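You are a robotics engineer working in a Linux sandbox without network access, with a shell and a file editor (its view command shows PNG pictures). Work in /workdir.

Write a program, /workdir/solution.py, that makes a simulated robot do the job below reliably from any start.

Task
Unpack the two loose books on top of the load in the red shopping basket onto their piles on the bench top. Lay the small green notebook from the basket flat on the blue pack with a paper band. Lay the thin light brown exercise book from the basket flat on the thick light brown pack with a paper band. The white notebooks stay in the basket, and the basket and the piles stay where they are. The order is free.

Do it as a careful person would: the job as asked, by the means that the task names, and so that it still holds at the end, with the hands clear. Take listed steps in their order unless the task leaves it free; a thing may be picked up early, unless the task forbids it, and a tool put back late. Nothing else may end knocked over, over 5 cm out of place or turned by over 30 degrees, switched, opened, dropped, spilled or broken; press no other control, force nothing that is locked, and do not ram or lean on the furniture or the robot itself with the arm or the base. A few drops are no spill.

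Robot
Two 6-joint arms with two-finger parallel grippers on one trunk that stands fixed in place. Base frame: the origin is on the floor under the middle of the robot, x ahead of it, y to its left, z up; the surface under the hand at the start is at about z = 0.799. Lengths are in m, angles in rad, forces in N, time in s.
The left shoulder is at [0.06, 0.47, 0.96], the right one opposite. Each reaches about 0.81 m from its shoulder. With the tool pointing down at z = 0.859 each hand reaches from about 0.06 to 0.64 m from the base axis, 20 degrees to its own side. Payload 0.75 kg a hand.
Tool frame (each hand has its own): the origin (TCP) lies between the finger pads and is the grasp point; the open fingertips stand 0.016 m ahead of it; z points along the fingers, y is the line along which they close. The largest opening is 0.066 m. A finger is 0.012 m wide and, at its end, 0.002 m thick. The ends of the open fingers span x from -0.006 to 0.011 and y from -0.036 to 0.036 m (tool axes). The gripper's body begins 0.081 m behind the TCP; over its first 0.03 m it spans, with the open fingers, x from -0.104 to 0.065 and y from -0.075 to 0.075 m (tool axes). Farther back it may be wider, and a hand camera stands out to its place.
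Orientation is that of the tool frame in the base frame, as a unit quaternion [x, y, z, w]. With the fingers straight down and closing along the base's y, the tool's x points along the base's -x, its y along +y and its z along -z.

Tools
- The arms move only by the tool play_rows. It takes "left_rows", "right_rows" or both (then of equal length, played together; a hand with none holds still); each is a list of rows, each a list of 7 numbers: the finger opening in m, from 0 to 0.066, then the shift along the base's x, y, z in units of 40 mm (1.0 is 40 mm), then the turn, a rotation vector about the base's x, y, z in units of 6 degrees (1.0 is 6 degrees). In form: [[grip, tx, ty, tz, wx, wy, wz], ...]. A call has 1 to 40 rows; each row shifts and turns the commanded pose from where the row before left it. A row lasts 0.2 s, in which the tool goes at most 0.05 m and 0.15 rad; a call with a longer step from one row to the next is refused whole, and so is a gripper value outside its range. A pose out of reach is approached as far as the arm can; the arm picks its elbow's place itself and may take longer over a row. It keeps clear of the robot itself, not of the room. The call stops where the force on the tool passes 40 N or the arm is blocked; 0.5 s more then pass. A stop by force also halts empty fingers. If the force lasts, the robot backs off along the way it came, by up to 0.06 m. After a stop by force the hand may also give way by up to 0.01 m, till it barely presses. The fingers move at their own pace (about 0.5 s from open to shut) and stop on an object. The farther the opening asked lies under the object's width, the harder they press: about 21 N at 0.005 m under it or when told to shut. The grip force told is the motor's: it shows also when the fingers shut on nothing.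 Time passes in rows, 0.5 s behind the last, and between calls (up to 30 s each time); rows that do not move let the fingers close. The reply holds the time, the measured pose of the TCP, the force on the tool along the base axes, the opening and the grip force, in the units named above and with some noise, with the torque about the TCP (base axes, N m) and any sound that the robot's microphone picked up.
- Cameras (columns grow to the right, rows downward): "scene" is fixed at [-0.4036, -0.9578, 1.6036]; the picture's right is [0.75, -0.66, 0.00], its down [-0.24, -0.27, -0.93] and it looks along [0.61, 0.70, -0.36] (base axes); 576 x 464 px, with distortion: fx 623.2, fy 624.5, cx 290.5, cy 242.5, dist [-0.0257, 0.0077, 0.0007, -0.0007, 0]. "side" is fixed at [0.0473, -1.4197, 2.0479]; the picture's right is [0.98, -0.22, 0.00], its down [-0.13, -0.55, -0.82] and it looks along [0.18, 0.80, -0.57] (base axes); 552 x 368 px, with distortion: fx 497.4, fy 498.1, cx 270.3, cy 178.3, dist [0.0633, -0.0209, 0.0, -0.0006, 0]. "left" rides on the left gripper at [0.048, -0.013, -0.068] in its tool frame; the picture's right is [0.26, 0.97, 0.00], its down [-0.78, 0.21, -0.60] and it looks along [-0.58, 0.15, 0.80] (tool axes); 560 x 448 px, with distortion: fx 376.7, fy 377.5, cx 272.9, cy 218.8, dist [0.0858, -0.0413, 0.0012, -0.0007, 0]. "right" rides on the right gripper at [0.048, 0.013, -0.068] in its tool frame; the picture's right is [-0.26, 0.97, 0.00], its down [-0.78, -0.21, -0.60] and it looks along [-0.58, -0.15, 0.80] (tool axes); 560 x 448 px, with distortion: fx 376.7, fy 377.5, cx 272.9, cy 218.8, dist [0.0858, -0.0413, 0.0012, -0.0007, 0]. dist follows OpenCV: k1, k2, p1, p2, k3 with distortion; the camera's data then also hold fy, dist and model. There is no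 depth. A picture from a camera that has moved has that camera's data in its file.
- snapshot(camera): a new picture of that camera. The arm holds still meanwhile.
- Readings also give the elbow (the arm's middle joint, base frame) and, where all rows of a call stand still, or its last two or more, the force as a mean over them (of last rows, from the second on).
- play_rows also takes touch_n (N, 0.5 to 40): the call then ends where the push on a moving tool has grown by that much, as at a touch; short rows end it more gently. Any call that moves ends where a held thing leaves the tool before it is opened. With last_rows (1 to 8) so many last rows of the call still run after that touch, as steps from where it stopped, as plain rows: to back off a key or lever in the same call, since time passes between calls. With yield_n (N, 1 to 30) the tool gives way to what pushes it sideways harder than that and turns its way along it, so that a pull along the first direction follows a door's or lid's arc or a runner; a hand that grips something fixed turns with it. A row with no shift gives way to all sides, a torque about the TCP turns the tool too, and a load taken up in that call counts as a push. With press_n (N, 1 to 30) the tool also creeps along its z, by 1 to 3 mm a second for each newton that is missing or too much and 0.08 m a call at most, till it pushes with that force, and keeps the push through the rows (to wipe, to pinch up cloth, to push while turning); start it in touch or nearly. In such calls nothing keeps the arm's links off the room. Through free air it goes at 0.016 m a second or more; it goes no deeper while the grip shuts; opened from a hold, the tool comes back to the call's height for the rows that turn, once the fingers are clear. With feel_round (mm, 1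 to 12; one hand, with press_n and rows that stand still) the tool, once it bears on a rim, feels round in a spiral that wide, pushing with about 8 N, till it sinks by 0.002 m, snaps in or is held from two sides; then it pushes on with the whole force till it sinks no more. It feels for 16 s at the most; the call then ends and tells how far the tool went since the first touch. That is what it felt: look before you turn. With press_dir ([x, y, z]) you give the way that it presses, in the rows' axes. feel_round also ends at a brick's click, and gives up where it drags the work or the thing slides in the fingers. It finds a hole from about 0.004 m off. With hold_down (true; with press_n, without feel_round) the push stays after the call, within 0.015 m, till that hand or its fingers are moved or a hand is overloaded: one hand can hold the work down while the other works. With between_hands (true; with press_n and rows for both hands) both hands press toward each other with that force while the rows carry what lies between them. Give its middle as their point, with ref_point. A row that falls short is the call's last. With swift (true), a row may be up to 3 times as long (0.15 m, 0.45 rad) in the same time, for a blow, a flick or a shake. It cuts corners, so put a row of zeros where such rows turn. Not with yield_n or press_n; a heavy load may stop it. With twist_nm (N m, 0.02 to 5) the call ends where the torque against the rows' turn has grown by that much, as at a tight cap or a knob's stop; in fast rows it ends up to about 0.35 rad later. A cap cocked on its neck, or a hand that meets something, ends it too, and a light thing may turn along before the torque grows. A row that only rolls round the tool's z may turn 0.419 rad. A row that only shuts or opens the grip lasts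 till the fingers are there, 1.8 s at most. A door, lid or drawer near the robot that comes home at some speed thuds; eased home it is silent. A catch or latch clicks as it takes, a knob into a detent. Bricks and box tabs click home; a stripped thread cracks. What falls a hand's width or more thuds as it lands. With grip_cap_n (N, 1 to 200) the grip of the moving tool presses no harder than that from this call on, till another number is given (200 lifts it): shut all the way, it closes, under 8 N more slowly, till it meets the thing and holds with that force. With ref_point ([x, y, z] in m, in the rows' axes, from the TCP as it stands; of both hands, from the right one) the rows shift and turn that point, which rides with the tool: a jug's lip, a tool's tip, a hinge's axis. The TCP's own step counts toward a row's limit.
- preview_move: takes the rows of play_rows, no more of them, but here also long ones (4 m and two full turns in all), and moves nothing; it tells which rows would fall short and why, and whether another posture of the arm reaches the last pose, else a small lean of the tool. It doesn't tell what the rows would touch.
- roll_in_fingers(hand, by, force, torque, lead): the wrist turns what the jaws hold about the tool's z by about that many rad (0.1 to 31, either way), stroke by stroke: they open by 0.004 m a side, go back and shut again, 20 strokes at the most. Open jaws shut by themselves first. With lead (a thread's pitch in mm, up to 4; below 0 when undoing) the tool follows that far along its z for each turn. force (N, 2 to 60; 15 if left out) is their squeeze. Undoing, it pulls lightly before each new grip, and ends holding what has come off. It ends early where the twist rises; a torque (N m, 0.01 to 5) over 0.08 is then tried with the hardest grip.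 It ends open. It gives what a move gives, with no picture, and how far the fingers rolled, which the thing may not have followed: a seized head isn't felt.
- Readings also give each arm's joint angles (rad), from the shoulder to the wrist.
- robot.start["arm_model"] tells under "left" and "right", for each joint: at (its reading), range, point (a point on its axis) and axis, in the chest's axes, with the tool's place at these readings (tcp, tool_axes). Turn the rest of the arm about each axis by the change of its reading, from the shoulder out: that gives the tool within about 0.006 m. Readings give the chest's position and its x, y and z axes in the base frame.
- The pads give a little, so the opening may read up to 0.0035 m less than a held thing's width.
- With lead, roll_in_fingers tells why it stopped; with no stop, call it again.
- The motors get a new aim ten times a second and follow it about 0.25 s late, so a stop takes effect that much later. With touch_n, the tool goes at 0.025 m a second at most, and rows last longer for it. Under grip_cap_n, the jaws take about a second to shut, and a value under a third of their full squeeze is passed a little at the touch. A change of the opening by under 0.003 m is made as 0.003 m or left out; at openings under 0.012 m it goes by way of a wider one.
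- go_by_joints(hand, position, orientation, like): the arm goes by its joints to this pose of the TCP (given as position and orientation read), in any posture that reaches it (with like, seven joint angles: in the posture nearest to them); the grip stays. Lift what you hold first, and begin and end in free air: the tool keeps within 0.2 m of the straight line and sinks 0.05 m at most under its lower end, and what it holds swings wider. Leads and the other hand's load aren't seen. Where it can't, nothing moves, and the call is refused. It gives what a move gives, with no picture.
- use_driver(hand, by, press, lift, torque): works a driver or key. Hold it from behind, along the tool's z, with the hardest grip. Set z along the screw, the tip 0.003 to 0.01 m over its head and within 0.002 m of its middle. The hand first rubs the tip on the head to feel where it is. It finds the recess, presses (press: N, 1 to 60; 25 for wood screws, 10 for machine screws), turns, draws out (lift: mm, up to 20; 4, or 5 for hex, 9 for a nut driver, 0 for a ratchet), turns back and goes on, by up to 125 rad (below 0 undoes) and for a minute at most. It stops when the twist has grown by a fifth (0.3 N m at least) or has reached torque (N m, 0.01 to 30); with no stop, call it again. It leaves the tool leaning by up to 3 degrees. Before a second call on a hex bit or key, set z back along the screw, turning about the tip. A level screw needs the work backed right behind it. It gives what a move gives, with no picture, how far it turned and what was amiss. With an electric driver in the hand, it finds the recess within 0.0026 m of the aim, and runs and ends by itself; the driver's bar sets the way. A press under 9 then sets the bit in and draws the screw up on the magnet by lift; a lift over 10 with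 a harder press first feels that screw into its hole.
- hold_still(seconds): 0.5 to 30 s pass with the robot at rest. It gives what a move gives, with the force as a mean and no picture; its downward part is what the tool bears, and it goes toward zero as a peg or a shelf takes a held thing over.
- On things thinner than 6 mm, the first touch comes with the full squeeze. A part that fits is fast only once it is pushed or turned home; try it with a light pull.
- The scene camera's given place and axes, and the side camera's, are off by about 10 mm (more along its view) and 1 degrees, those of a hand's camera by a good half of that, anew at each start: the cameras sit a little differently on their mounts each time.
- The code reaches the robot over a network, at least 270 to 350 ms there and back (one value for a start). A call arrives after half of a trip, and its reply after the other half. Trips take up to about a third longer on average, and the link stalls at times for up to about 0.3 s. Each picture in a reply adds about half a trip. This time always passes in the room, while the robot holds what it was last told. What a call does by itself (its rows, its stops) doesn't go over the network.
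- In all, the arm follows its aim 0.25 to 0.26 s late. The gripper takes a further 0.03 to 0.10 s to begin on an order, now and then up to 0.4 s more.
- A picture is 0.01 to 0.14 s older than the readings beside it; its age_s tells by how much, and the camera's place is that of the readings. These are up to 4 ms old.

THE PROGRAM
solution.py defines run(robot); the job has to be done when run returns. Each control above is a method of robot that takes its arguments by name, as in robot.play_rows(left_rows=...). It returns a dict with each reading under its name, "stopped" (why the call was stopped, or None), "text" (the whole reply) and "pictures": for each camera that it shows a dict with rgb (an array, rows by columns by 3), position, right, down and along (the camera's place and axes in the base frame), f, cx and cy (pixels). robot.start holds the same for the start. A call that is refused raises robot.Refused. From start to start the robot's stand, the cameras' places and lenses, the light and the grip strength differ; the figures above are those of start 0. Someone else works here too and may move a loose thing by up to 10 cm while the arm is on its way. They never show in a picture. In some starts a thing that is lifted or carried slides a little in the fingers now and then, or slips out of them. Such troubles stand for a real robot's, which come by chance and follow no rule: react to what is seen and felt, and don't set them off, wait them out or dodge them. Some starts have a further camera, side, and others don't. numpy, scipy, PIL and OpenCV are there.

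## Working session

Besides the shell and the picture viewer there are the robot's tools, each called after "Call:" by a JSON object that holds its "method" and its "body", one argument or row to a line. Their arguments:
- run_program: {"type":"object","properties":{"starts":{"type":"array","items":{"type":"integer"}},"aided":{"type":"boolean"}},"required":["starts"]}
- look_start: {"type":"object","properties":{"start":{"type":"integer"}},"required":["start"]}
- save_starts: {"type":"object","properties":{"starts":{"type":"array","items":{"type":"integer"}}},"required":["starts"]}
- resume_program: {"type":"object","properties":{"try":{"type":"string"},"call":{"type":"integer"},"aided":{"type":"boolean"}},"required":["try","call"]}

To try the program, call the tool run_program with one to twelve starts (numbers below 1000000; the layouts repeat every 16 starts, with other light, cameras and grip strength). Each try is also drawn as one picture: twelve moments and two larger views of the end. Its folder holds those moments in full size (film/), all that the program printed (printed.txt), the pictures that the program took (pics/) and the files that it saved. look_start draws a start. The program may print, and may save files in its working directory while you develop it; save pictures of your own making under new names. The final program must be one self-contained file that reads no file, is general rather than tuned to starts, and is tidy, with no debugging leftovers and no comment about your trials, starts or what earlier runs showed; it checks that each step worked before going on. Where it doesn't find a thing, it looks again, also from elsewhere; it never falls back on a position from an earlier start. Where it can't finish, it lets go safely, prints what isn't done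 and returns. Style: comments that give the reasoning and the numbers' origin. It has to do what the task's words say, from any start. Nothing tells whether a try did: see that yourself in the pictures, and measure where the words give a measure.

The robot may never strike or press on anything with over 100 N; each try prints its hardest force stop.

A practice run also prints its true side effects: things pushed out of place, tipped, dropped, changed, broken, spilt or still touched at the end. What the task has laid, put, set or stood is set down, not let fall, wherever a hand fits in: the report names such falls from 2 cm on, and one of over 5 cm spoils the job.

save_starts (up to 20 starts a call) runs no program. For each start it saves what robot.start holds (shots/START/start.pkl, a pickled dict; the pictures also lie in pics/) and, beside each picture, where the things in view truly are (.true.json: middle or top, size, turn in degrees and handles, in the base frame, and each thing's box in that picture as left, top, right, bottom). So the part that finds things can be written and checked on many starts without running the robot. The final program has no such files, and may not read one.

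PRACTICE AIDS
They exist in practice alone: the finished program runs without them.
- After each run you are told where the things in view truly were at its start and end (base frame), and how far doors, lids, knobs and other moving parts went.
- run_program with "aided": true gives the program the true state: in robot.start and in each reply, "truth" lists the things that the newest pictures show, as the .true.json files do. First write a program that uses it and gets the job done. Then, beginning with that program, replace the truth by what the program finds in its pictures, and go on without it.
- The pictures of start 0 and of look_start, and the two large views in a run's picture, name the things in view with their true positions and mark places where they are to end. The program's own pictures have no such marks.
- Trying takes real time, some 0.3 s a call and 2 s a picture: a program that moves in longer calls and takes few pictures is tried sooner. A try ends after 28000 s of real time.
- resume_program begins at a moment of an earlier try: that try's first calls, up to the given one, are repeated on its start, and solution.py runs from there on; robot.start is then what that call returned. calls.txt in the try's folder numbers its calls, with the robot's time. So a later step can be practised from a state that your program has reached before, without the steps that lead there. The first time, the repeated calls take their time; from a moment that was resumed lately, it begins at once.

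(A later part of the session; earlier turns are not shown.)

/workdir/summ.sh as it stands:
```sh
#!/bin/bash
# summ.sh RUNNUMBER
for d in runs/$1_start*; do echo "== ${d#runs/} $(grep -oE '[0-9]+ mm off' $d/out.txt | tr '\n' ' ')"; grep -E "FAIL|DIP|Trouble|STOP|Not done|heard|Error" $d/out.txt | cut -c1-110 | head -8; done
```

Call:
{"method": "run_program", "body": {
  "starts": [114,130,122,138,127,143,112,113,115]
}}

```text
start 114: the program ran to its end; ended at 210 s after 122 calls; force stops 0; side effects: none; picture: runs/016_start114/film.png
truly, at the start (base frame, m): small plain notebook middle [0.533, 0.015, 1.185], turned -97.0 degrees; small notebook pack of six middle [0.465, -0.289, 0.92], turned -7.0 degrees; exercise book middle [0.553, 0.012, 1.178], turned -97.0 degrees; exercise book pack of six middle [0.538, 0.336, 0.895], turned -97.0 degrees; notebook pack of five middle [0.485, -0.292, 0.883], turned -97.0 degrees; notebook pack of five middle [0.485, -0.292, 0.848], turned -97.0 degrees; notebook pack of four middle [0.561, 0.354, 0.855], turned -7.0 degrees; bench basket pull handle middle [0.654, 0.29, 1.021], turned to -0.0 degrees (shut 0.0, open 140.0); bench basket rear handle middle [0.6, -0.17, 1.157], turned to -0.0 degrees (shut 0.0, open 92.0); notebook pack of five middle [0.485, -0.292, 0.813], turned -97.0 degrees; notebook pack of four middle [0.567, 0.403, 0.815], turned -7.0 degrees; bench basket front handle middle [0.642, 0.189, 1.157], turned to -0.0 degrees (shut 0.0, open 92.0)
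truly, at the end (base frame, m): small plain notebook middle [0.466, -0.3, 0.945], turned -6.0 degrees; small notebook pack of six middle [0.465, -0.289, 0.92], turned -7.0 degrees; exercise book middle [0.54, 0.337, 0.918], turned 174.0 degrees; exercise book pack of six middle [0.539, 0.336, 0.895], turned -97.0 degrees; bench basket rear handle middle [0.6, -0.17, 1.157], turned to -0.0 degrees (shut 0.0, open 92.0); bench basket pull handle middle [0.654, 0.29, 1.021], turned to -0.0 degrees (shut 0.0, open 140.0); bench basket front handle middle [0.642, 0.189, 1.157], turned to -0.0 degrees (shut 0.0, open 92.0); notebook pack of five middle [0.485, -0.292, 0.883], turned -97.0 degrees
truly, parts that move: bench basket pull handle turns from 0 (shut) to 140 (open) degrees: -0 at the start, -0 to -0 on the way, -0 at the end; bench basket rear handle turns from 0 (shut) to 92 (open) degrees: -0 at the start, -0 to -0 on the way, -0 at the end; bench basket front handle turns from 0 (shut) to 92 (open) degrees: -0 at the start, -0 to -0 on the way, -0 at the end; bench basket rear left wheel turns from 0 (shut) to 360 (open) degrees: -0 at the start, -0.1 to -0 on the way, -0.1 at the end; white grid notebook cover turns from 0 (shut) to 180 (open) degrees: -0 at the start, -0 to -0 on the way, -0 at the end; bench basket rear right wheel turns from 0 (shut) to 360 (open) degrees: -0 at the start, -0.1 to -0 on the way, -0.1 at the end; white ruled notebook cover turns from 0 (shut) to 180 (open) degrees: -0 at the start, -0 to -0 on the way, -0 at the end; bench basket front left wheel turns from 0 (shut) to 360 (open) degrees: -0.1 at the start, -0.1 to -0.1 on the way, -0.1 at the end

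start 130: the program ran to its end; ended at 203 s after 121 calls; force stops 0; side effects: none; picture: runs/016_start130/film.png
truly, at the start (base frame, m): small plain notebook middle [0.533, 0.015, 1.185], turned -97.0 degrees; small notebook pack of six middle [0.465, -0.289, 0.92], turned -7.0 degrees; exercise book middle [0.553, 0.012, 1.178], turned -97.0 degrees; exercise book pack of six middle [0.538, 0.336, 0.895], turned -97.0 degrees; notebook pack of five middle [0.485, -0.292, 0.883], turned -97.0 degrees; notebook pack of five middle [0.485, -0.292, 0.848], turned -97.0 degrees; notebook pack of four middle [0.561, 0.354, 0.855], turned -7.0 degrees; bench basket pull handle middle [0.654, 0.29, 1.021], turned to -0.0 degrees (shut 0.0, open 140.0); bench basket rear handle middle [0.6, -0.17, 1.157], turned to -0.0 degrees (shut 0.0, open 92.0); notebook pack of five middle [0.485, -0.292, 0.813], turned -97.0 degrees; notebook pack of four middle [0.567, 0.403, 0.815], turned -7.0 degrees; bench basket front handle middle [0.642, 0.189, 1.157], turned to -0.0 degrees (shut 0.0, open 92.0)
truly, at the end (base frame, m): small plain notebook middle [0.466, -0.298, 0.945], turned -7.0 degrees; small notebook pack of six middle [0.465, -0.289, 0.92], turned -7.0 degrees; exercise book middle [0.54, 0.335, 0.918], turned 173.0 degrees; exercise book pack of six middle [0.539, 0.336, 0.895], turned -97.0 degrees; bench basket rear handle middle [0.6, -0.17, 1.157], turned to -0.0 degrees (shut 0.0, open 92.0); bench basket pull handle middle [0.654, 0.29, 1.021], turned to -0.0 degrees (shut 0.0, open 140.0); bench basket front handle middle [0.642, 0.189, 1.157], turned to -0.0 degrees (shut 0.0, open 92.0); notebook pack of five middle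 [0.485, -0.292, 0.883], turned -97.0 degrees
truly, parts that move: bench basket pull handle turns from 0 (shut) to 140 (open) degrees: -0 at the start, -0 to -0 on the way, -0 at the end; bench basket rear handle turns from 0 (shut) to 92 (open) degrees: -0 at the start, -0 to -0 on the way, -0 at the end; bench basket front handle turns from 0 (shut) to 92 (open) degrees: -0 at the start, -0 to -0 on the way, -0 at the end; bench basket rear left wheel turns from 0 (shut) to 360 (open) degrees: -0 at the start, -0 to -0 on the way, -0 at the end; white grid notebook cover turns from 0 (shut) to 180 (open) degrees: -0 at the start, -0 to -0 on the way, -0 at the end; bench basket rear right wheel turns from 0 (shut) to 360 (open) degrees: -0 at the start, -0 to -0 on the way, -0 at the end; white ruled notebook cover turns from 0 (shut) to 180 (open) degrees: -0 at the start, -0 to -0 on the way, -0 at the end; bench basket front left wheel turns from 0 (shut) to 360 (open) degrees: -0 at the start, -0 to -0 on the way, -0 at the end

start 122: the program ran to its end; ended at 208 s after 117 calls; force stops 0; side effects: none; picture: runs/016_start122/film.png
truly, at the start (base frame, m): small plain notebook middle [0.509, 0.002, 1.191], turned -94.0 degrees; small notebook pack of six middle [0.455, -0.305, 0.926], turned -4.0 degrees; exercise book middle [0.529, 0.0, 1.183], turned -94.0 degrees; exercise book pack of six middle [0.5, 0.323, 0.901], turned -94.0 degrees; notebook pack of five middle [0.475, -0.306, 0.888], turned -94.0 degrees; notebook pack of five middle [0.475, -0.306, 0.853], turned -94.0 degrees; bench basket pull handle middle [0.618, 0.282, 1.026], turned to -0.0 degrees (shut 0.0, open 140.0); notebook pack of four middle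 [0.522, 0.342, 0.861], turned -4.0 degrees; bench basket rear handle middle [0.584, -0.18, 1.163], turned to -0.0 degrees (shut 0.0, open 92.0); notebook pack of four middle [0.525, 0.392, 0.821], turned -4.0 degrees; notebook pack of five middle [0.475, -0.306, 0.818], turned -94.0 degrees; bench basket front handle middle [0.61, 0.181, 1.163], turned to -0.0 degrees (shut 0.0, open 92.0)
truly, at the end (base frame, m): small plain notebook middle [0.457, -0.314, 0.951], turned -4.0 degrees; small notebook pack of six middle [0.455, -0.305, 0.926], turned -4.0 degrees; exercise book middle [0.501, 0.32, 0.923], turned 174.0 degrees; exercise book pack of six middle [0.5, 0.323, 0.901], turned -94.0 degrees; bench basket rear handle middle [0.584, -0.18, 1.163], turned to -0.0 degrees (shut 0.0, open 92.0); bench basket pull handle middle [0.618, 0.282, 1.026], turned to -0.0 degrees (shut 0.0, open 140.0); bench basket front handle middle [0.61, 0.181, 1.163], turned to -0.0 degrees (shut 0.0, open 92.0); notebook pack of five middle [0.475, -0.306, 0.888], turned -94.0 degrees; notebook pack of four middle [0.522, 0.342, 0.861], turned -4.0 degrees; notebook pack of five middle [0.475, -0.306, 0.853], turned -94.0 degrees
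truly, parts that move: bench basket pull handle turns from 0 (shut) to 140 (open) degrees: -0 at the start, -0 to -0 on the way, -0 at the end; bench basket rear handle turns from 0 (shut) to 92 (open) degrees: -0 at the start, -0 to -0 on the way, -0 at the end; bench basket front handle turns from 0 (shut) to 92 (open) degrees: -0 at the start, -0 to -0 on the way, -0 at the end; bench basket rear left wheel turns from 0 (shut) to 360 (open) degrees: -0 at the start, -0 to -0 on the way, -0 at the end; white grid notebook cover turns from 0 (shut) to 180 (open) degrees: -0 at the start, -0 to -0 on the way, -0 at the end; bench basket rear right wheel turns from 0 (shut) to 360 (open) degrees: -0 at the start, -0 to -0 on the way, -0 at the end; white grid notebook cover turns from 0 (shut) to 180 (open) degrees: -0 at the start, -0 to -0 on the way, -0 at the end; white ruled notebook cover turns from 0 (shut) to 180 (open) degrees: -0 at the start, -0 to -0 on the way, -0 at the end

start 138: the program ran to its end; ended at 207 s after 120 calls; force stops 0; side effects: none; picture: runs/016_start138/film.png
truly, at the start (base frame, m): small plain notebook middle [0.509, 0.002, 1.191], turned -94.0 degrees; small notebook pack of six middle [0.455, -0.305, 0.926], turned -4.0 degrees; exercise book middle [0.529, 0.0, 1.183], turned -94.0 degrees; exercise book pack of six middle [0.5, 0.323, 0.901], turned -94.0 degrees; notebook pack of five middle [0.475, -0.306, 0.888], turned -94.0 degrees; notebook pack of five middle [0.475, -0.306, 0.853], turned -94.0 degrees; bench basket pull handle middle [0.618, 0.282, 1.026], turned to -0.0 degrees (shut 0.0, open 140.0); notebook pack of four middle [0.522, 0.342, 0.861], turned -4.0 degrees; bench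 basket rear handle middle [0.584, -0.18, 1.163], turned to -0.0 degrees (shut 0.0, open 92.0); notebook pack of four middle [0.525, 0.392, 0.821], turned -4.0 degrees; notebook pack of five middle [0.475, -0.306, 0.818], turned -94.0 degrees; bench basket front handle middle [0.61, 0.181, 1.163], turned to -0.0 degrees (shut 0.0, open 92.0)
truly, at the end (base frame, m): small plain notebook middle [0.454, -0.313, 0.951], turned -4.0 degrees; small notebook pack of six middle [0.455, -0.305, 0.926], turned -4.0 degrees; exercise book middle [0.504, 0.321, 0.923], turned 177.0 degrees; exercise book pack of six middle [0.5, 0.323, 0.901], turned -94.0 degrees; bench basket rear handle middle [0.584, -0.18, 1.163], turned to -0.0 degrees (shut 0.0, open 92.0); bench basket pull handle middle [0.618, 0.282, 1.026], turned to -0.0 degrees (shut 0.0, open 140.0); bench basket front handle middle [0.61, 0.181, 1.163], turned to -0.0 degrees (shut 0.0, open 92.0); notebook pack of five middle [0.475, -0.306, 0.888], turned -94.0 degrees; notebook pack of four middle [0.522, 0.342, 0.861], turned -4.0 degrees; notebook pack of five middle [0.475, -0.306, 0.853], turned -94.0 degrees
truly, parts that move: bench basket pull handle turns from 0 (shut) to 140 (open) degrees: -0 at the start, -0 to -0 on the way, -0 at the end; bench basket rear handle turns from 0 (shut) to 92 (open) degrees: -0 at the start, -0 to -0 on the way, -0 at the end; bench basket front handle turns from 0 (shut) to 92 (open) degrees: -0 at the start, -0 to -0 on the way, -0 at the end; white grid notebook cover turns from 0 (shut) to 180 (open) degrees: -0 at the start, -0 to -0 on the way, -0 at the end; bench basket rear right wheel turns from 0 (shut) to 360 (open) degrees: -0 at the start, -0 to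 -0 on the way, -0 at the end; white ruled notebook cover turns from 0 (shut) to 180 (open) degrees: -0 at the start, -0 to -0 on the way, -0 at the end; bench basket front left wheel turns from 0 (shut) to 360 (open) degrees: -0 at the start, -0 to -0 on the way, -0 at the end; bench basket front right wheel turns from 0 (shut) to 360 (open) degrees: -0 at the start, -0 to -0 on the way, -0 at the end

start 127: the program ran to its end; ended at 202 s after 118 calls; force stops 0; side effects: none; picture: runs/016_start127/film.png
truly, at the start (base frame, m): small plain notebook middle [0.494, 0.003, 1.182], turned -92.0 degrees; small notebook pack of six middle [0.449, -0.306, 0.917], turned -2.0 degrees; exercise book middle [0.514, 0.002, 1.175], turned -92.0 degrees; exercise book pack of six middle [0.476, 0.324, 0.892], turned -92.0 degrees; notebook pack of five middle [0.469, -0.307, 0.879], turned -92.0 degrees; bench basket pull handle middle [0.594, 0.286, 1.017], turned to -0.0 degrees (shut 0.0, open 140.0); notebook pack of four middle [0.497, 0.343, 0.852], turned -2.0 degrees; notebook pack of five middle [0.469, -0.307, 0.844], turned -92.0 degrees; bench basket rear handle middle [0.574, -0.177, 1.154], turned to -0.0 degrees (shut 0.0, open 92.0); notebook pack of four middle [0.499, 0.393, 0.812], turned -2.0 degrees; bench basket front handle middle [0.59, 0.185, 1.154], turned to -0.0 degrees (shut 0.0, open 92.0); notebook pack of five middle [0.469, -0.307, 0.809], turned -92.0 degrees
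truly, at the end (base frame, m): small plain notebook middle [0.448, -0.314, 0.942], turned -2.0 degrees; small notebook pack of six middle [0.449, -0.306, 0.917], turned -2.0 degrees; exercise book middle [0.478, 0.327, 0.914], turned 178.0 degrees; exercise book pack of six middle [0.476, 0.324, 0.892], turned -92.0 degrees; bench basket rear handle middle [0.574, -0.177, 1.154], turned to -0.0 degrees (shut 0.0, open 92.0); bench basket pull handle middle [0.594, 0.286, 1.017], turned to -0.0 degrees (shut 0.0, open 140.0); bench basket front handle middle [0.59, 0.185, 1.154], turned to -0.0 degrees (shut 0.0, open 92.0); notebook pack of five middle [0.469, -0.306, 0.879], turned -92.0 degrees
truly, parts that move: bench basket pull handle turns from 0 (shut) to 140 (open) degrees: -0 at the start, -0 to -0 on the way, -0 at the end; bench basket rear handle turns from 0 (shut) to 92 (open) degrees: -0 at the start, -0 to -0 on the way, -0 at the end; bench basket front handle turns from 0 (shut) to 92 (open) degrees: -0 at the start, -0 to -0 on the way, -0 at the end; bench basket rear left wheel turns from 0 (shut) to 360 (open) degrees: -0 at the start, -0 to -0 on the way, -0 at the end; white grid notebook cover turns from 0 (shut) to 180 (open) degrees: -0 at the start, -0 to -0 on the way, -0 at the end; white ruled notebook cover turns from 0 (shut) to 180 (open) degrees: -0 at the start, -0 to -0 on the way, -0 at the end; bench basket rear right wheel turns from 0 (shut) to 360 (open) degrees: -0 at the start, -0 to -0 on the way, -0 at the end; bench basket front left wheel turns from 0 (shut) to 360 (open) degrees: -0 at the start, -0 to -0 on the way, -0 at the end

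start 143: the program ran to its end; ended at 212 s after 123 calls; force stops 0; side effects: none; picture: runs/016_start143/film.png
truly, at the start (base frame, m): small plain notebook middle [0.494, 0.003, 1.182], turned -92.0 degrees; small notebook pack of six middle [0.449, -0.306, 0.917], turned -2.0 degrees; exercise book middle [0.514, 0.002, 1.175], turned -92.0 degrees; exercise book pack of six middle [0.476, 0.324, 0.892], turned -92.0 degrees; notebook pack of five middle [0.469, -0.307, 0.879], turned -92.0 degrees; bench basket pull handle middle [0.594, 0.286, 1.017], turned to -0.0 degrees (shut 0.0, open 140.0); notebook pack of four middle [0.497, 0.343, 0.852], turned -2.0 degrees; notebook pack of five middle [0.469, -0.307, 0.844], turned -92.0 degrees; bench basket rear handle middle [0.574, -0.177, 1.154], turned to -0.0 degrees (shut 0.0, open 92.0); notebook pack of four middle [0.499, 0.393, 0.812], turned -2.0 degrees; bench basket front handle middle [0.59, 0.185, 1.154], turned to -0.0 degrees (shut 0.0, open 92.0); notebook pack of five middle [0.469, -0.307, 0.809], turned -92.0 degrees
truly, at the end (base frame, m): small plain notebook middle [0.449, -0.317, 0.942], turned -3.0 degrees; small notebook pack of six middle [0.449, -0.306, 0.917], turned -2.0 degrees; exercise book middle [0.479, 0.327, 0.914], turned 178.0 degrees; exercise book pack of six middle [0.476, 0.324, 0.892], turned -92.0 degrees; bench basket rear handle middle [0.574, -0.178, 1.154], turned to -0.0 degrees (shut 0.0, open 92.0); bench basket pull handle middle [0.594, 0.286, 1.017], turned to -0.0 degrees (shut 0.0, open 140.0); bench basket front handle middle [0.59, 0.184, 1.154], turned to -0.0 degrees (shut 0.0, open 92.0); notebook pack of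 five middle [0.469, -0.306, 0.879], turned -92.0 degrees
truly, parts that move: bench basket pull handle turns from 0 (shut) to 140 (open) degrees: -0 at the start, -0 to -0 on the way, -0 at the end; bench basket rear handle turns from 0 (shut) to 92 (open) degrees: -0 at the start, -0 to -0 on the way, -0 at the end; bench basket front handle turns from 0 (shut) to 92 (open) degrees: -0 at the start, -0 to -0 on the way, -0 at the end; white grid notebook cover turns from 0 (shut) to 180 (open) degrees: -0 at the start, -0 to -0 on the way, -0 at the end; bench basket rear right wheel turns from 0 (shut) to 360 (open) degrees: -0 at the start, -0 to -0 on the way, -0 at the end; bench basket front left wheel turns from 0 (shut) to 360 (open) degrees: -0 at the start, -0 to 0.8 on the way, 0.8 at the end; bench basket front right wheel turns from 0 (shut) to 360 (open) degrees: -0 at the start, -0 to 0.8 on the way, 0.8 at the end

start 112: the program ran to its end; ended at 217 s after 123 calls; force stops 0; side effects: none; picture: runs/016_start112/film.png
truly, at the start (base frame, m): small plain notebook middle [0.442, -0.024, 1.189], turned -90.0 degrees; small notebook pack of six middle [0.411, -0.334, 0.924], turned 0.0 degrees; exercise book middle [0.462, -0.023, 1.182], turned -90.0 degrees; exercise book pack of six middle [0.41, 0.296, 0.899], turned -90.0 degrees; notebook pack of five middle [0.431, -0.334, 0.887], turned -90.0 degrees; bench basket pull handle middle [0.53, 0.264, 1.025], turned to -0.0 degrees (shut 0.0, open 140.0); bench basket rear handle middle [0.531, -0.199, 1.161], turned to -0.0 degrees (shut 0.0, open 92.0); notebook pack of five middle [0.431, -0.334, 0.852], turned -90.0 degrees; notebook pack of four middle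 [0.43, 0.316, 0.859], turned 0.0 degrees; notebook pack of four middle [0.43, 0.366, 0.819], turned 0.0 degrees; bench basket front handle middle [0.53, 0.163, 1.161], turned to -0.0 degrees (shut 0.0, open 92.0); notebook pack of five middle [0.431, -0.334, 0.817], turned -90.0 degrees; bench basket rear left wheel middle [0.383, -0.197, 0.83], turned to -0.0 degrees (shut 0.0, open 360.0)
truly, at the end (base frame, m): small plain notebook middle [0.412, -0.341, 0.949], turned 0.0 degrees; small notebook pack of six middle [0.411, -0.333, 0.924], turned 0.0 degrees; exercise book middle [0.417, 0.295, 0.922], turned 180.0 degrees; exercise book pack of six middle [0.41, 0.296, 0.899], turned -90.0 degrees; bench basket rear handle middle [0.531, -0.199, 1.161], turned to -0.0 degrees (shut 0.0, open 92.0); bench basket pull handle middle [0.53, 0.264, 1.025], turned to -0.0 degrees (shut 0.0, open 140.0); bench basket front handle middle [0.53, 0.163, 1.161], turned to -0.0 degrees (shut 0.0, open 92.0); notebook pack of five middle [0.431, -0.333, 0.887], turned -90.0 degrees; notebook pack of five middle [0.431, -0.333, 0.852], turned -90.0 degrees; notebook pack of four middle [0.43, 0.316, 0.859], turned 0.0 degrees
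truly, parts that move: bench basket pull handle turns from 0 (shut) to 140 (open) degrees: -0 at the start, -0 to -0 on the way, -0 at the end; bench basket rear handle turns from 0 (shut) to 92 (open) degrees: -0 at the start, -0 to -0 on the way, -0 at the end; bench basket front handle turns from 0 (shut) to 92 (open) degrees: -0 at the start, -0 to -0 on the way, -0 at the end; bench basket rear left wheel turns from 0 (shut) to 360 (open) degrees: -0 at the start, -0 to -0 on the way, -0 at the end; white grid notebook cover turns from 0 (shut) to 180 (open) degrees: -0 at the start, -0 to -0 on the way, -0 at the end; white ruled notebook cover turns from 0 (shut) to 180 (open) degrees: -0 at the start, -0 to -0 on the way, -0 at the end; bench basket rear right wheel turns from 0 (shut) to 360 (open) degrees: -0 at the start, -0 to -0 on the way, -0 at the end; bench basket front left wheel turns from 0 (shut) to 360 (open) degrees: -0 at the start, -0 to -0 on the way, -0 at the end

start 113: the program ran to its end; ended at 217 s after 125 calls; force stops 0; side effects: none; picture: runs/016_start113/film.png
truly, at the start (base frame, m): small plain notebook middle [0.498, -0.019, 1.192], turned -93.0 degrees; small notebook pack of six middle [0.462, -0.328, 0.926], turned -3.0 degrees; exercise book middle [0.534, -0.012, 1.184], turned -93.0 degrees; exercise book pack of six middle [0.496, 0.301, 0.901], turned -93.0 degrees; notebook pack of five middle [0.482, -0.329, 0.888], turned -93.0 degrees; notebook pack of five middle [0.482, -0.329, 0.853], turned -93.0 degrees; bench basket rear handle middle [0.589, -0.201, 1.163], turned to -0.0 degrees (shut 0.0, open 92.0); notebook pack of four middle [0.517, 0.32, 0.861], turned -3.0 degrees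; bench basket pull handle middle [0.614, 0.262, 1.026], turned to -0.0 degrees (shut 0.0, open 140.0); notebook pack of five middle [0.482, -0.329, 0.818], turned -93.0 degrees; notebook pack of four middle [0.52, 0.37, 0.821], turned -3.0 degrees; bench basket front handle middle [0.609, 0.161, 1.163], turned to -0.0 degrees (shut 0.0, open 92.0)
truly, at the end (base frame, m): small plain notebook middle [0.466, -0.338, 0.951], turned -4.0 degrees; small notebook pack of six middle [0.462, -0.328, 0.926], turned -3.0 degrees; exercise book middle [0.497, 0.3, 0.924], turned 177.0 degrees; exercise book pack of six middle [0.496, 0.301, 0.901], turned -93.0 degrees; bench basket rear handle middle [0.589, -0.201, 1.163], turned to -0.0 degrees (shut 0.0, open 92.0); notebook pack of five middle [0.482, -0.329, 0.888], turned -93.0 degrees; bench basket pull handle middle [0.614, 0.262, 1.026], turned to -0.0 degrees (shut 0.0, open 140.0); bench basket front handle middle [0.609, 0.161, 1.163], turned to -0.0 degrees (shut 0.0, open 92.0); notebook pack of five middle [0.482, -0.329, 0.853], turned -93.0 degrees
truly, parts that move: bench basket rear handle turns from 0 (shut) to 92 (open) degrees: -0 at the start, -0 to -0 on the way, -0 at the end; bench basket pull handle turns from 0 (shut) to 140 (open) degrees: -0 at the start, -0 to -0 on the way, -0 at the end; bench basket front handle turns from 0 (shut) to 92 (open) degrees: -0 at the start, -0 to -0 on the way, -0 at the end; bench basket rear left wheel turns from 0 (shut) to 360 (open) degrees: -0 at the start, -0 to -0 on the way, -0 at the end; white grid notebook cover turns from 0 (shut) to 180 (open) degrees: -0 at the start, -0 to -0 on the way, -0 at the end; white ruled notebook cover turns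 from 0 (shut) to 180 (open) degrees: -0 at the start, -0 to -0 on the way, -0 at the end; white grid notebook cover turns from 0 (shut) to 180 (open) degrees: -0 at the start, -0 to -0 on the way, -0 at the end; white grid notebook cover turns from 0 (shut) to 180 (open) degrees: -0 at the start, -0 to -0 on the way, -0 at the end

start 115: the program ran to its end; ended at 206 s after 119 calls; force stops 0; side effects: none; picture: runs/016_start115/film.png
truly, at the start (base frame, m): small plain notebook middle [0.494, -0.008, 1.198], turned -96.0 degrees; small notebook pack of six middle [0.441, -0.319, 0.932], turned -6.0 degrees; exercise book middle [0.526, -0.006, 1.19], turned -96.0 degrees; exercise book pack of six middle [0.501, 0.308, 0.907], turned -96.0 degrees; notebook pack of five middle [0.461, -0.321, 0.895], turned -96.0 degrees; notebook pack of five middle [0.461, -0.321, 0.86], turned -96.0 degrees; bench basket rear handle middle [0.573, -0.197, 1.169], turned to -0.0 degrees (shut 0.0, open 92.0); notebook pack of four middle [0.523, 0.326, 0.867], turned -6.0 degrees; bench basket pull handle middle [0.618, 0.264, 1.033], turned to -0.0 degrees (shut 0.0, open 140.0); notebook pack of five middle [0.461, -0.321, 0.825], turned -96.0 degrees; notebook pack of four middle [0.528, 0.376, 0.827], turned -6.0 degrees; bench basket front handle middle [0.608, 0.163, 1.169], turned to -0.0 degrees (shut 0.0, open 92.0); bench basket rear left wheel middle [0.426, -0.18, 0.838], turned to -0.0 degrees (shut 0.0, open 360.0)
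truly, at the end (base frame, m): small plain notebook middle [0.438, -0.328, 0.957], turned -5.0 degrees; small notebook pack of six middle [0.441, -0.319, 0.932], turned -6.0 degrees; exercise book middle [0.504, 0.307, 0.93], turned 174.0 degrees; exercise book pack of six middle [0.501, 0.308, 0.907], turned -96.0 degrees; bench basket rear handle middle [0.573, -0.197, 1.169], turned to -0.0 degrees (shut 0.0, open 92.0); notebook pack of five middle [0.461, -0.321, 0.895], turned -96.0 degrees; bench basket pull handle middle [0.618, 0.264, 1.033], turned to -0.0 degrees (shut 0.0, open 140.0); bench basket front handle middle [0.608, 0.163, 1.169], turned to -0.0 degrees (shut 0.0, open 92.0); notebook pack of five middle [0.461, -0.321, 0.86], turned -96.0 degrees; notebook pack of four middle [0.523, 0.326, 0.867], turned -6.0 degrees
truly, parts that move: bench basket rear handle turns from 0 (shut) to 92 (open) degrees: -0 at the start, -0 to -0 on the way, -0 at the end; bench basket pull handle turns from 0 (shut) to 140 (open) degrees: -0 at the start, -0 to -0 on the way, -0 at the end; bench basket front handle turns from 0 (shut) to 92 (open) degrees: -0 at the start, -0 to -0 on the way, -0 at the end; bench basket rear left wheel turns from 0 (shut) to 360 (open) degrees: -0 at the start, -0 to -0 on the way, -0 at the end; white grid notebook cover turns from 0 (shut) to 180 (open) degrees: -0 at the start, -0 to -0 on the way, -0 at the end; bench basket rear right wheel turns from 0 (shut) to 360 (open) degrees: -0 at the start, -0 to -0 on the way, -0 at the end; bench basket front left wheel turns from 0 (shut) to 360 (open) degrees: -0 at the start, -0 to -0 on the way, -0 at the end; bench basket front right wheel turns from 0 (shut) to 360 (open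) degrees: -0 at the start, -0 to -0 on the way, -0 at the end
```

```bash
cd /workdir && ./summ.sh 016 2>&1 | tail -80; cat build.sh; wc -l src/*.py
```

```text
== 016_start112 8 mm off 1 mm off 
   #36 DIP right 0.0156 2.2
== 016_start113 9 mm off 2 mm off 
== 016_start114 9 mm off 2 mm off 
== 016_start115 9 mm off 3 mm off 
   #86 DIP left 0.007 0.4
== 016_start122 8 mm off 1 mm off 
== 016_start127 10 mm off 0 mm off 
== 016_start130 9 mm off 1 mm off 
== 016_start138 9 mm off 0 mm off 
   #94 DIP left 0.0091 1.0
== 016_start143 8 mm off 1 mm off 
#!/bin/bash
cd /workdir; cat src/a_head.py src/b_vision.py src/c_hand.py src/d_job.py > solution.py
if [ "$1" != final ]; then
sed -i 's/^        return best if misfit < 40 else None/        self.last_fit = (lines, misfit)\n&/' solution.py
cat src/z_dev.py >> solution.py
fi
python3 -m py_compile solution.py
   85 src/a_head.py
  314 src/b_vision.py
  330 src/c_hand.py
  406 src/d_job.py
   70 src/z_dev.py
   25 src/z_fault.py
 1230 total
```

```bash
cd /workdir && bash build.sh final && wc solution.py && sed -n 1,420p solution.py
```

```text
 1135  6502 53455 solution.py
"""Unpack the two loose books from the shopping basket onto their packs.

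Everything is measured with the hand cameras. The edges of the covers, seen from several
places, give both where the books and packs lie and how far the arms' readings are off.
Each arm then serves the pile on its own side of the basket.
"""
from collections import namedtuple
from itertools import combinations, product

import cv2
import numpy as np
from scipy.linalg import block_diag
from scipy.spatial.transform import Rotation

DEG = np.pi / 180
UP = np.array([0.0, 0.0, 1.0])

# From the robot's data.
WIDE = 0.066                    # largest opening
TIP_AHEAD = 0.016               # fingertips ahead of the TCP
MOVING = [0, 1, 3, 4, 5, 6]     # the third of the seven listed joints never turns
ON_TOP = np.pi / 2              # the roll that puts the camera over fingers that lie side by side

# Rough heights of the bench, of a full basket on it and of the piles. They only aim the search
# and keep the waypoints clear; every place that is touched comes from the pictures.
BENCH = 0.8
LOAD = BENCH + 0.39
PILES = BENCH + 0.13

# The wedge-shaped finger, as its outline shows in the hand cameras.
TIP_ASIDE = 0.0037      # middle of the tip along the tool's x
TIP_HALF = 0.005        # half width of the tip
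TIP_THICK = 0.0013
BACK_SLOPE = 0.43       # growth of the thickness per length
FACE_SLOPE = 0.076      # the inner face recedes by this much per length
FLANK_SLOPES = (0.21, 0.30)     # growth of the width towards the tool's +x and -x
TIP = np.array([TIP_ASIDE, 0.0, TIP_AHEAD])


# ---------------------------------------------------------------- geometry

def unit(v):
    return v / np.linalg.norm(v, axis=-1, keepdims=True)


def turn(vector):
    return Rotation.from_rotvec(vector).as_matrix()


def turn_between(start, end):
    """Rotation vector, in base axes, that takes one orientation to another."""
    return Rotation.from_matrix(end @ start.T).as_rotvec()


def heading(yaw):
    return np.array([np.cos(yaw), np.sin(yaw), 0.0])


def wrap(angle, period=2 * np.pi):
    return (angle + period / 2) % period - period / 2


class Cover:
    """The top face of a book or pack: middle (3), tilt (2), yaw, length, width."""

    def __init__(self, numbers, towards=None):
        """With towards, the length is taken along the side that points most nearly that way."""
        self.middle = np.array(numbers[:3])
        self.tilt = float(np.hypot(*numbers[3:5]))
        self.yaw, self.length, self.width = numbers[5:]
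        quarters = 0 if towards is None else round((towards - self.yaw) / (np.pi / 2))
        self.yaw += quarters * np.pi / 2
        if quarters % 2:
            self.length, self.width = self.width, self.length
        self.axes = turn([*numbers[3:5], 0]) @ turn(self.yaw * UP)

    def point(self, along, across=0.0, above=0.0):
        return self.middle + self.axes @ [along, across, above]

    def corners(self):
        """Anticlockwise from above, so that edges 0 to 3 are near, right, far and left."""
        return np.array([self.point(a * self.length / 2, b * self.width / 2)
                         for a, b in ((-1, 1), (-1, -1), (1, -1), (1, 1))])


# ---------------------------------------------------------------- pictures

def greenness(tone):
    return tone[..., 1] - 0.35 * np.maximum(tone[..., 2] - 0.1, 0)


def brownness(tone):
    # The red basket is warm too, but lacks green.
    return 0.25 * tone[..., 2] + 2 * np.minimum(tone[..., 1], 0)


def blueness(tone):
    return -0.45 * tone[..., 2]


# The sizes are those of ordinary stationery (A5, and a square school book). They are only
# first guesses, which the pictures correct. spread is how much the tone (see Picture) of one
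# cover varies through print, grain and shade.
Thing = namedtuple("Thing", "name hue spread length width doubt thick banded")
NOTEBOOK = Thing("green notebook", greenness, (0.3, 0.05, 0.12), 0.21, 0.15, 0.03, 0.010, False)
EXERCISE = Thing("exercise book", brownness, (0.3, 0.07, 0.22), 0.185, 0.18, 0.07, 0.005, False)
BLUE_PACK = Thing("blue pack", blueness, (0.3, 0.07, 0.12), 0.21, 0.15, 0.03, 0.04, True)
BROWN_PACK = Thing("brown pack", brownness, (0.3, 0.07, 0.22), 0.21, 0.15, 0.03, 0.04, True)


def sample(image, pixels):
    """Interpolated values of an image at pixel positions (..., n, 2)."""
    pixels = np.asarray(pixels, np.float32)
    values = cv2.remap(image, pixels.reshape(-1, pixels.shape[-2], 2), None,
                       cv2.INTER_LINEAR, borderMode=cv2.BORDER_REPLICATE)
    return values.reshape(pixels.shape[:-1] + image.shape[2:])


def square(size):
    return np.ones((size, size), np.uint8)


class Picture:
    """One picture with its lens, and with the camera's place as it is read."""

    DARK = np.log(70)   # covers are lighter than this, fingers and handles darker

    def __init__(self, data):
        self.rgb = np.asarray(data["rgb"], np.float32)
        self.size = np.array(self.rgb.shape[1::-1])
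        self.lens = np.array([[data["f"], 0, data["cx"]],
                              [0, data.get("fy", data["f"]), data["cy"]], [0, 0, 1.0]])
        self.distortion = np.array(data.get("dist", np.zeros(5)), float)
        self.place = np.array(data["position"], float)
        self.axes = Rotation.from_matrix(
            np.column_stack([data["right"], data["down"], data["along"]])).as_matrix()
        # Tone is lightness, green against magenta and warm against cool, in logarithms:
        # exposure and colour cast then only shift it. The 12 calms the grain in the dark.
        r, g, b = np.moveaxis(np.log(cv2.GaussianBlur(self.rgb, (0, 0), 0.8) + 12), 2, 0)
        self.tone = np.dstack([(r + g + b) / 3, g - (r + b) / 2, r - b])
        self.clear = np.zeros(r.shape, np.uint8)
        self.clear[6:-6, 6:-6] = 1

    def pixels(self, points):
        """Pixels of points given in the camera's frame."""
        flat = points[..., :2] / np.maximum(points[..., 2:], 1e-3)
        # The lens polynomial holds only within the picture; the tangential terms are under
        # half a pixel.
        r2 = np.minimum((flat ** 2).sum(-1, keepdims=True), 1.2)
        k1, k2 = self.distortion[:2]
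        return flat * (1 + k1 * r2 + k2 * r2 ** 2) * np.diag(self.lens)[:2] + self.lens[:2, 2]

    def rays(self, pixels):
        flat = cv2.undistortPoints(np.asarray(pixels, float).reshape(-1, 1, 2),
                                   self.lens, self.distortion)[:, 0]
        return np.column_stack([flat, np.ones(len(flat))])

    def area(self, points):
        """Mask of the convex hull of points given in the camera's frame."""
        mask = np.zeros_like(self.clear)
        hull = cv2.convexHull(np.int32(np.clip(self.pixels(points), -1e4, 1e4)))
        return cv2.fillConvexPoly(mask, hull, 1)

    def hide(self, points):
        self.clear &= 1 - cv2.dilate(self.area(points), square(13))

    def patches(self, thing):
        """Outlines and areas of the patches that have the thing's colour.

        The colour cast is unknown, so a whole ladder of thresholds is tried. A paper band
        parts a pack's top, so for packs the patches come in pairs.
        """
        tone = cv2.GaussianBlur(self.tone, (0, 0), 1.0)
        hue = np.where((tone[..., 0] > self.DARK) & (self.clear > 0), thing.hue(tone), -1)
        for threshold in np.arange(0.02, 0.26, 0.02):
            mask = cv2.morphologyEx(np.uint8(hue > threshold), cv2.MORPH_OPEN, square(5))
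            outlines, _ = cv2.findContours(mask, cv2.RETR_LIST, cv2.CHAIN_APPROX_SIMPLE)
            # Outer outlines come out with a negative area, holes with a positive one.
            outlines = [o[:, 0] for o in outlines if cv2.contourArea(o, True) < -150]
            outlines = sorted(outlines, key=cv2.contourArea)[-6:]
            for group in combinations(outlines, 2 if thing.banded else 1):
                yield group

    def likeness(self, thing, corners):
        """How well each pixel matches the tone of the cover expected at these corners."""
        near = cv2.dilate(self.area(corners), square(15))
        tones = self.tone[(near > 0) & (self.tone[..., 0] > self.DARK)]
        if len(tones) < 200:
            return np.zeros(self.clear.shape, np.float32)
        hue = thing.hue(tones)
        typical = np.median(tones[hue > np.percentile(hue, 95) - 0.05], axis=0)
        distance = (((self.tone - typical) / thing.spread) ** 2).sum(-1)
        return np.float32(1 / (1 + (distance / 2) ** 2))

    def edge_pixels(self, start, end):
        """Pixels, 4 apart, along the part of an edge that falls in the picture."""
        points = start + np.linspace(0.02, 0.98, 400)[:, None] * (end - start)
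        pixels = self.pixels(points)
        pixels = pixels[(points[:, 2] > 0.02) & ((pixels > 0) & (pixels < self.size)).all(1)]
        if len(pixels) < 2:
            return pixels
        run = np.append(0, np.cumsum(np.linalg.norm(np.diff(pixels, axis=0), axis=1)))
        return pixels[np.searchsorted(run, np.arange(0, run[-1], 4))]

    def find_edge(self, pixels, reach, likeness):
        """The straight edge, up to reach from the expected pixels, where the cover ends.

        Returns the rays to its two ends and the number of points that bear it out.
        """
        along = unit(pixels[-1] - pixels[0])
        outward = np.array([-along[1], along[0]])
        offsets = np.arange(-reach, reach + 1)
        grid = pixels[:, None] + offsets[:, None] * outward
        drop = sample(np.float32(self.clear), grid) * np.mean(
            [sample(likeness, grid - k * outward) - sample(likeness, grid + k * outward)
             for k in (1, 2.5, 4)], axis=0)
        # Vote over offset and slant (9 degrees at the most).
        count = len(pixels)
        most = int(min(reach, 0.32 * count))
        slants = np.arange(-most, most + 1)[:, None, None] * np.linspace(-1, 1, count)
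        lines = np.clip(np.rint(np.arange(len(offsets))[:, None] + slants), 0, 2 * reach)
        lines = lines.astype(int).reshape(-1, count)
        # Of two lines that are about as good, the inner one is the cover's own edge, and the
        # outer one belongs to what lies under it.
        votes = drop[np.arange(count), lines].sum(1) * (1 - 0.004 * lines.mean(1))
        line = lines[votes.argmax()]
        found = grid[np.arange(count), line][drop[np.arange(count), line] > 0.3]
        if len(found) < 6:
            return None, 0
        # Move each point to where the colours on its two sides are mixed half and half.
        across = np.arange(-4, 4.1, 0.5)[:, None] * outward
        for _ in range(2):
            profile = np.mean([sample(self.rgb, found[:, None] + across + k * along)
                               for k in range(-2, 3)], axis=0)
            profile -= profile[:, -3:].mean(1, keepdims=True)
            step = profile[:, :3].mean(1, keepdims=True)
            share = (profile * step).sum(-1) / ((step ** 2).sum(-1) + 1e-6)
            found = found + 0.5 * (np.clip(share[:, 3:-3], 0, 1) - 0.5).sum(1)[:, None] * outward
        focal = self.lens[0, 0]
        flat = self.rays(found)[:, :2] * focal
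        way, through = cv2.fitLine(np.float32(flat), cv2.DIST_HUBER, 0.5, 0.01, 0.001).reshape(2, 2)
        run = ((flat - through) @ way)[np.abs((flat - through) @ [-way[1], way[0]]) < 1.2]
        if len(run) < 6:
            return None, 0
        ends = (through + np.outer([run.min(), run.max()], way)) / focal
        return np.column_stack([ends, [1, 1]]), len(run)


def candidates(picture, place, axes, thing, length, width):
    """Level rectangles of the thing's colour and shape, the best first, as cover numbers.

    A patch is cast onto a level plane 1 m under the camera; the size that the cover should
    have then tells its distance.
    """
    found = []
    for outlines in picture.patches(thing):
        rays = [picture.rays(outline) @ axes.T for outline in outlines]
        if max(ray[:, 2].max() for ray in rays) > -0.05:
            continue
        flats = [np.float32(ray[:, :2] / -ray[:, 2:]) for ray in rays]
        middle, sides, angle = cv2.minAreaRect(np.vstack(flats))
        areas = [cv2.contourArea(flat) for flat in flats]
        # The band hides about a seventh of a pack, and lies well inside its ends.
        fill = sum(areas) / (sides[0] * sides[1]) / (0.86 if thing.banded else 1)
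        depth = np.sqrt(length * width / (sides[0] * sides[1]))
        middle = place + depth * np.array([*middle, -1])
        if fill < 0.65 or min(areas) < 0.15 * sum(areas) or not 0.1 < middle[0] < 0.85:
            continue
        if abs(middle[1]) > 0.7 or not BENCH - 0.1 < middle[2] < BENCH + 0.5:
            continue
        for yaw, ratio in ((angle, sides[0] / sides[1]), (angle + 90, sides[1] / sides[0])):
            misshape = abs(np.log(ratio * width / length))
            if misshape < 0.3:
                found.append((abs(1 - fill) + 0.5 * misshape,
                              np.array([*middle, 0, 0, wrap(yaw * DEG, np.pi), length, width])))
    distinct = []
    for _, numbers in sorted(found, key=lambda item: item[0]):
        if all(np.linalg.norm(numbers[:3] - other[:3]) > 0.02 for other in distinct):
            distinct.append(numbers)
    return distinct[:3]


def plain_edges(thing, cover, eye):
    """The edges of a cover that cannot be mistaken from this place."""
    if not thing.banded:
        return [0, 1, 2, 3]
    along, across, above = (eye - cover.middle) @ cover.axes
    halves = np.tile([cover.length, cover.width], 2) / 2
    outside = np.array([-along, -across, along, across]) - halves
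    # A pack's tall spine has the colour of its top, so a long side counts only while it faces
    # away. In a view flatter than 30 degrees the band comes close to the far end.
    return np.flatnonzero(np.where(halves < halves.max(), outside < 0, above > -0.6 * outside))


def finger_points(opening, side, back):
    """The four corners of a finger's section, that far behind its tip, in the tool frame."""
    return np.array([[TIP_ASIDE + x, side * (opening / 2 + y), TIP_AHEAD - back]
                     for x in (TIP_HALF + FLANK_SLOPES[0] * back, -TIP_HALF - FLANK_SLOPES[1] * back)
                     for y in (TIP_THICK + BACK_SLOPE * back, FACE_SLOPE * back)])


def seat_of_camera(pictures, seat, axes):
    """Where a hand camera sits in the tool frame, from the outline of the open fingers.

    The given seat is off by several millimetres, more than the room under a book. The
    fingers are the one dark shape that all of the hand's pictures share.
    """
    picture = pictures[0]
    points, normals = [], []
    for side in (-1, 1):
        tip, root = ((finger_points(WIDE, side, back) - seat) @ axes for back in (0, 0.018))
        inside = picture.pixels(np.vstack([tip, root])).mean(0)
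        for start, end in ((root[0], tip[0]), (tip[1], tip[3]), (tip[3], root[3])):
            points.append(start + np.linspace(0.08, 0.92, 10)[:, None] * (end - start))
            pixels = picture.pixels(points[-1])
            normal = unit((pixels[-1] - pixels[0])[::-1] * [1, -1])
            normals += 10 * [normal * np.sign(normal @ (pixels.mean(0) - inside))]
    points, normals = np.vstack(points), np.array(normals)
    light = np.log(np.max([each.rgb.max(2) for each in pictures], axis=0) + 12)
    shift = np.zeros(3)
    # A coarse grid and a fine one; the error is largest along the view.
    for span, count, blur in ((0.013, 27, 2.5), (0.0015, 13, 0.8)):
        steps = np.linspace(-span, span, count)
        shifts = shift + np.stack(np.meshgrid(steps, steps, 2 * steps), -1).reshape(-1, 3)
        pixels = picture.pixels(points - shifts[:, None])
        soft = cv2.GaussianBlur(light, (0, 0), blur)
        rise = sample(soft, pixels + blur * normals) - sample(soft, pixels - blur * normals)
        unlikely = 0.01 * ((shifts / [0.004, 0.004, 0.009]) ** 2).sum(1)
        shift = shifts[(np.tanh(rise / 0.25).mean(1) - unlikely * (blur > 1)).argmax()]
    return seat + axes @ shift


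# ---------------------------------------------------------------- estimate

class Estimate:
    """One Gaussian over all unknowns: the covers, and the errors of the arms' readings."""

    def __init__(self):
        self.mean = np.zeros(0)
        self.covariance = np.zeros((0, 0))
        self.slots = {}

    def __contains__(self, name):
        return name in self.slots

    def __getitem__(self, name):
        return self.mean[self.slots[name]]

    def add(self, name, mean, covariance):
        self.slots[name] = len(self.mean) + np.arange(len(mean))
        self.mean = np.append(self.mean, mean)
        self.covariance = block_diag(self.covariance, covariance)

    def loosen(self, name, spread):
        slot = self.slots[name]
        self.covariance[slot, slot] += np.square(spread)

    def relocate(self, thing, middle, yaw, doubt, height_doubt):
        """Notes that a cover now lies level at about this place."""
        self.mean[self.slots[thing.name][:6]] = [*middle, 0, 0, yaw]
        # It may have turned by as much as moves its corners half as far as its middle.
        self.loosen(thing.name, [doubt, doubt, height_doubt, 0.2 * DEG, 0.2 * DEG, 4 * doubt, 0, 0])

    def copy(self):
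        other = Estimate()
        other.take(self)
        return other

    def take(self, other):
        self.mean, self.covariance = other.mean.copy(), other.covariance.copy()
        self.slots = dict(other.slots)

    def slope(self, names, function):
        """Value and Jacobian of a function of the named unknowns."""
        value = function(*(self[name] for name in names))
        jacobian = np.zeros((len(value), len(self.mean)))
        for index in np.concatenate([self.slots[name] for name in names]):
            self.mean[index] += 1e-6
            jacobian[:, index] = (function(*(self[name] for name in names)) - value) / 1e-6
            self.mean[index] -= 1e-6
        return value, jacobian

    def updated(self, names, residuals):
        """The estimate given that the residuals are unit noise, and their chi-square.

        This is an iterated Kalman update.
        """
        new = self.copy()
        for _ in range(4):
            value, jacobian = new.slope(names, residuals)
            surprise = jacobian @ (new.mean - self.mean) - value
            weight = np.linalg.inv(jacobian @ self.covariance @ jacobian.T + np.eye(len(value)))
            gain = self.covariance @ jacobian.T @ weight
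            new.mean = self.mean + gain @ surprise
        kept = np.eye(len(self.mean)) - gain @ jacobian
        new.covariance = kept @ self.covariance @ kept.T + gain @ gain.T
        return new, surprise @ weight @ surprise


# ---------------------------------------------------------------- arms

class Trouble(Exception):
    """A step did not work."""


# Rough joint angles that pick one of an arm's postures. With the forearm rolled a quarter
# turn the wrist swings the level tool sideways: outwards from an arm that reaches in to the
# middle (AHEAD), or inwards from an arm that stands out to its side (INWARD).
AHEAD = np.array([1.1, 0.0, 0, 1.5, 1.57, -1.1, 0.0])
INWARD = np.array([-0.4, 0.2, 0, 1.9, 1.3, 1.7, -0.6])


class Hand:
    """One arm with its gripper and camera. Its poses are those of the fingertips' middle,
    corrected by the estimated errors of the readings."""

    def __init__(self, robot, name, estimate):
        self.robot, self.name, self.estimate = robot, name, estimate
        self.inward = 1 if name == "right" else -1      # sign of y towards the middle
        self.model = robot.start["arm_model"][name]
```

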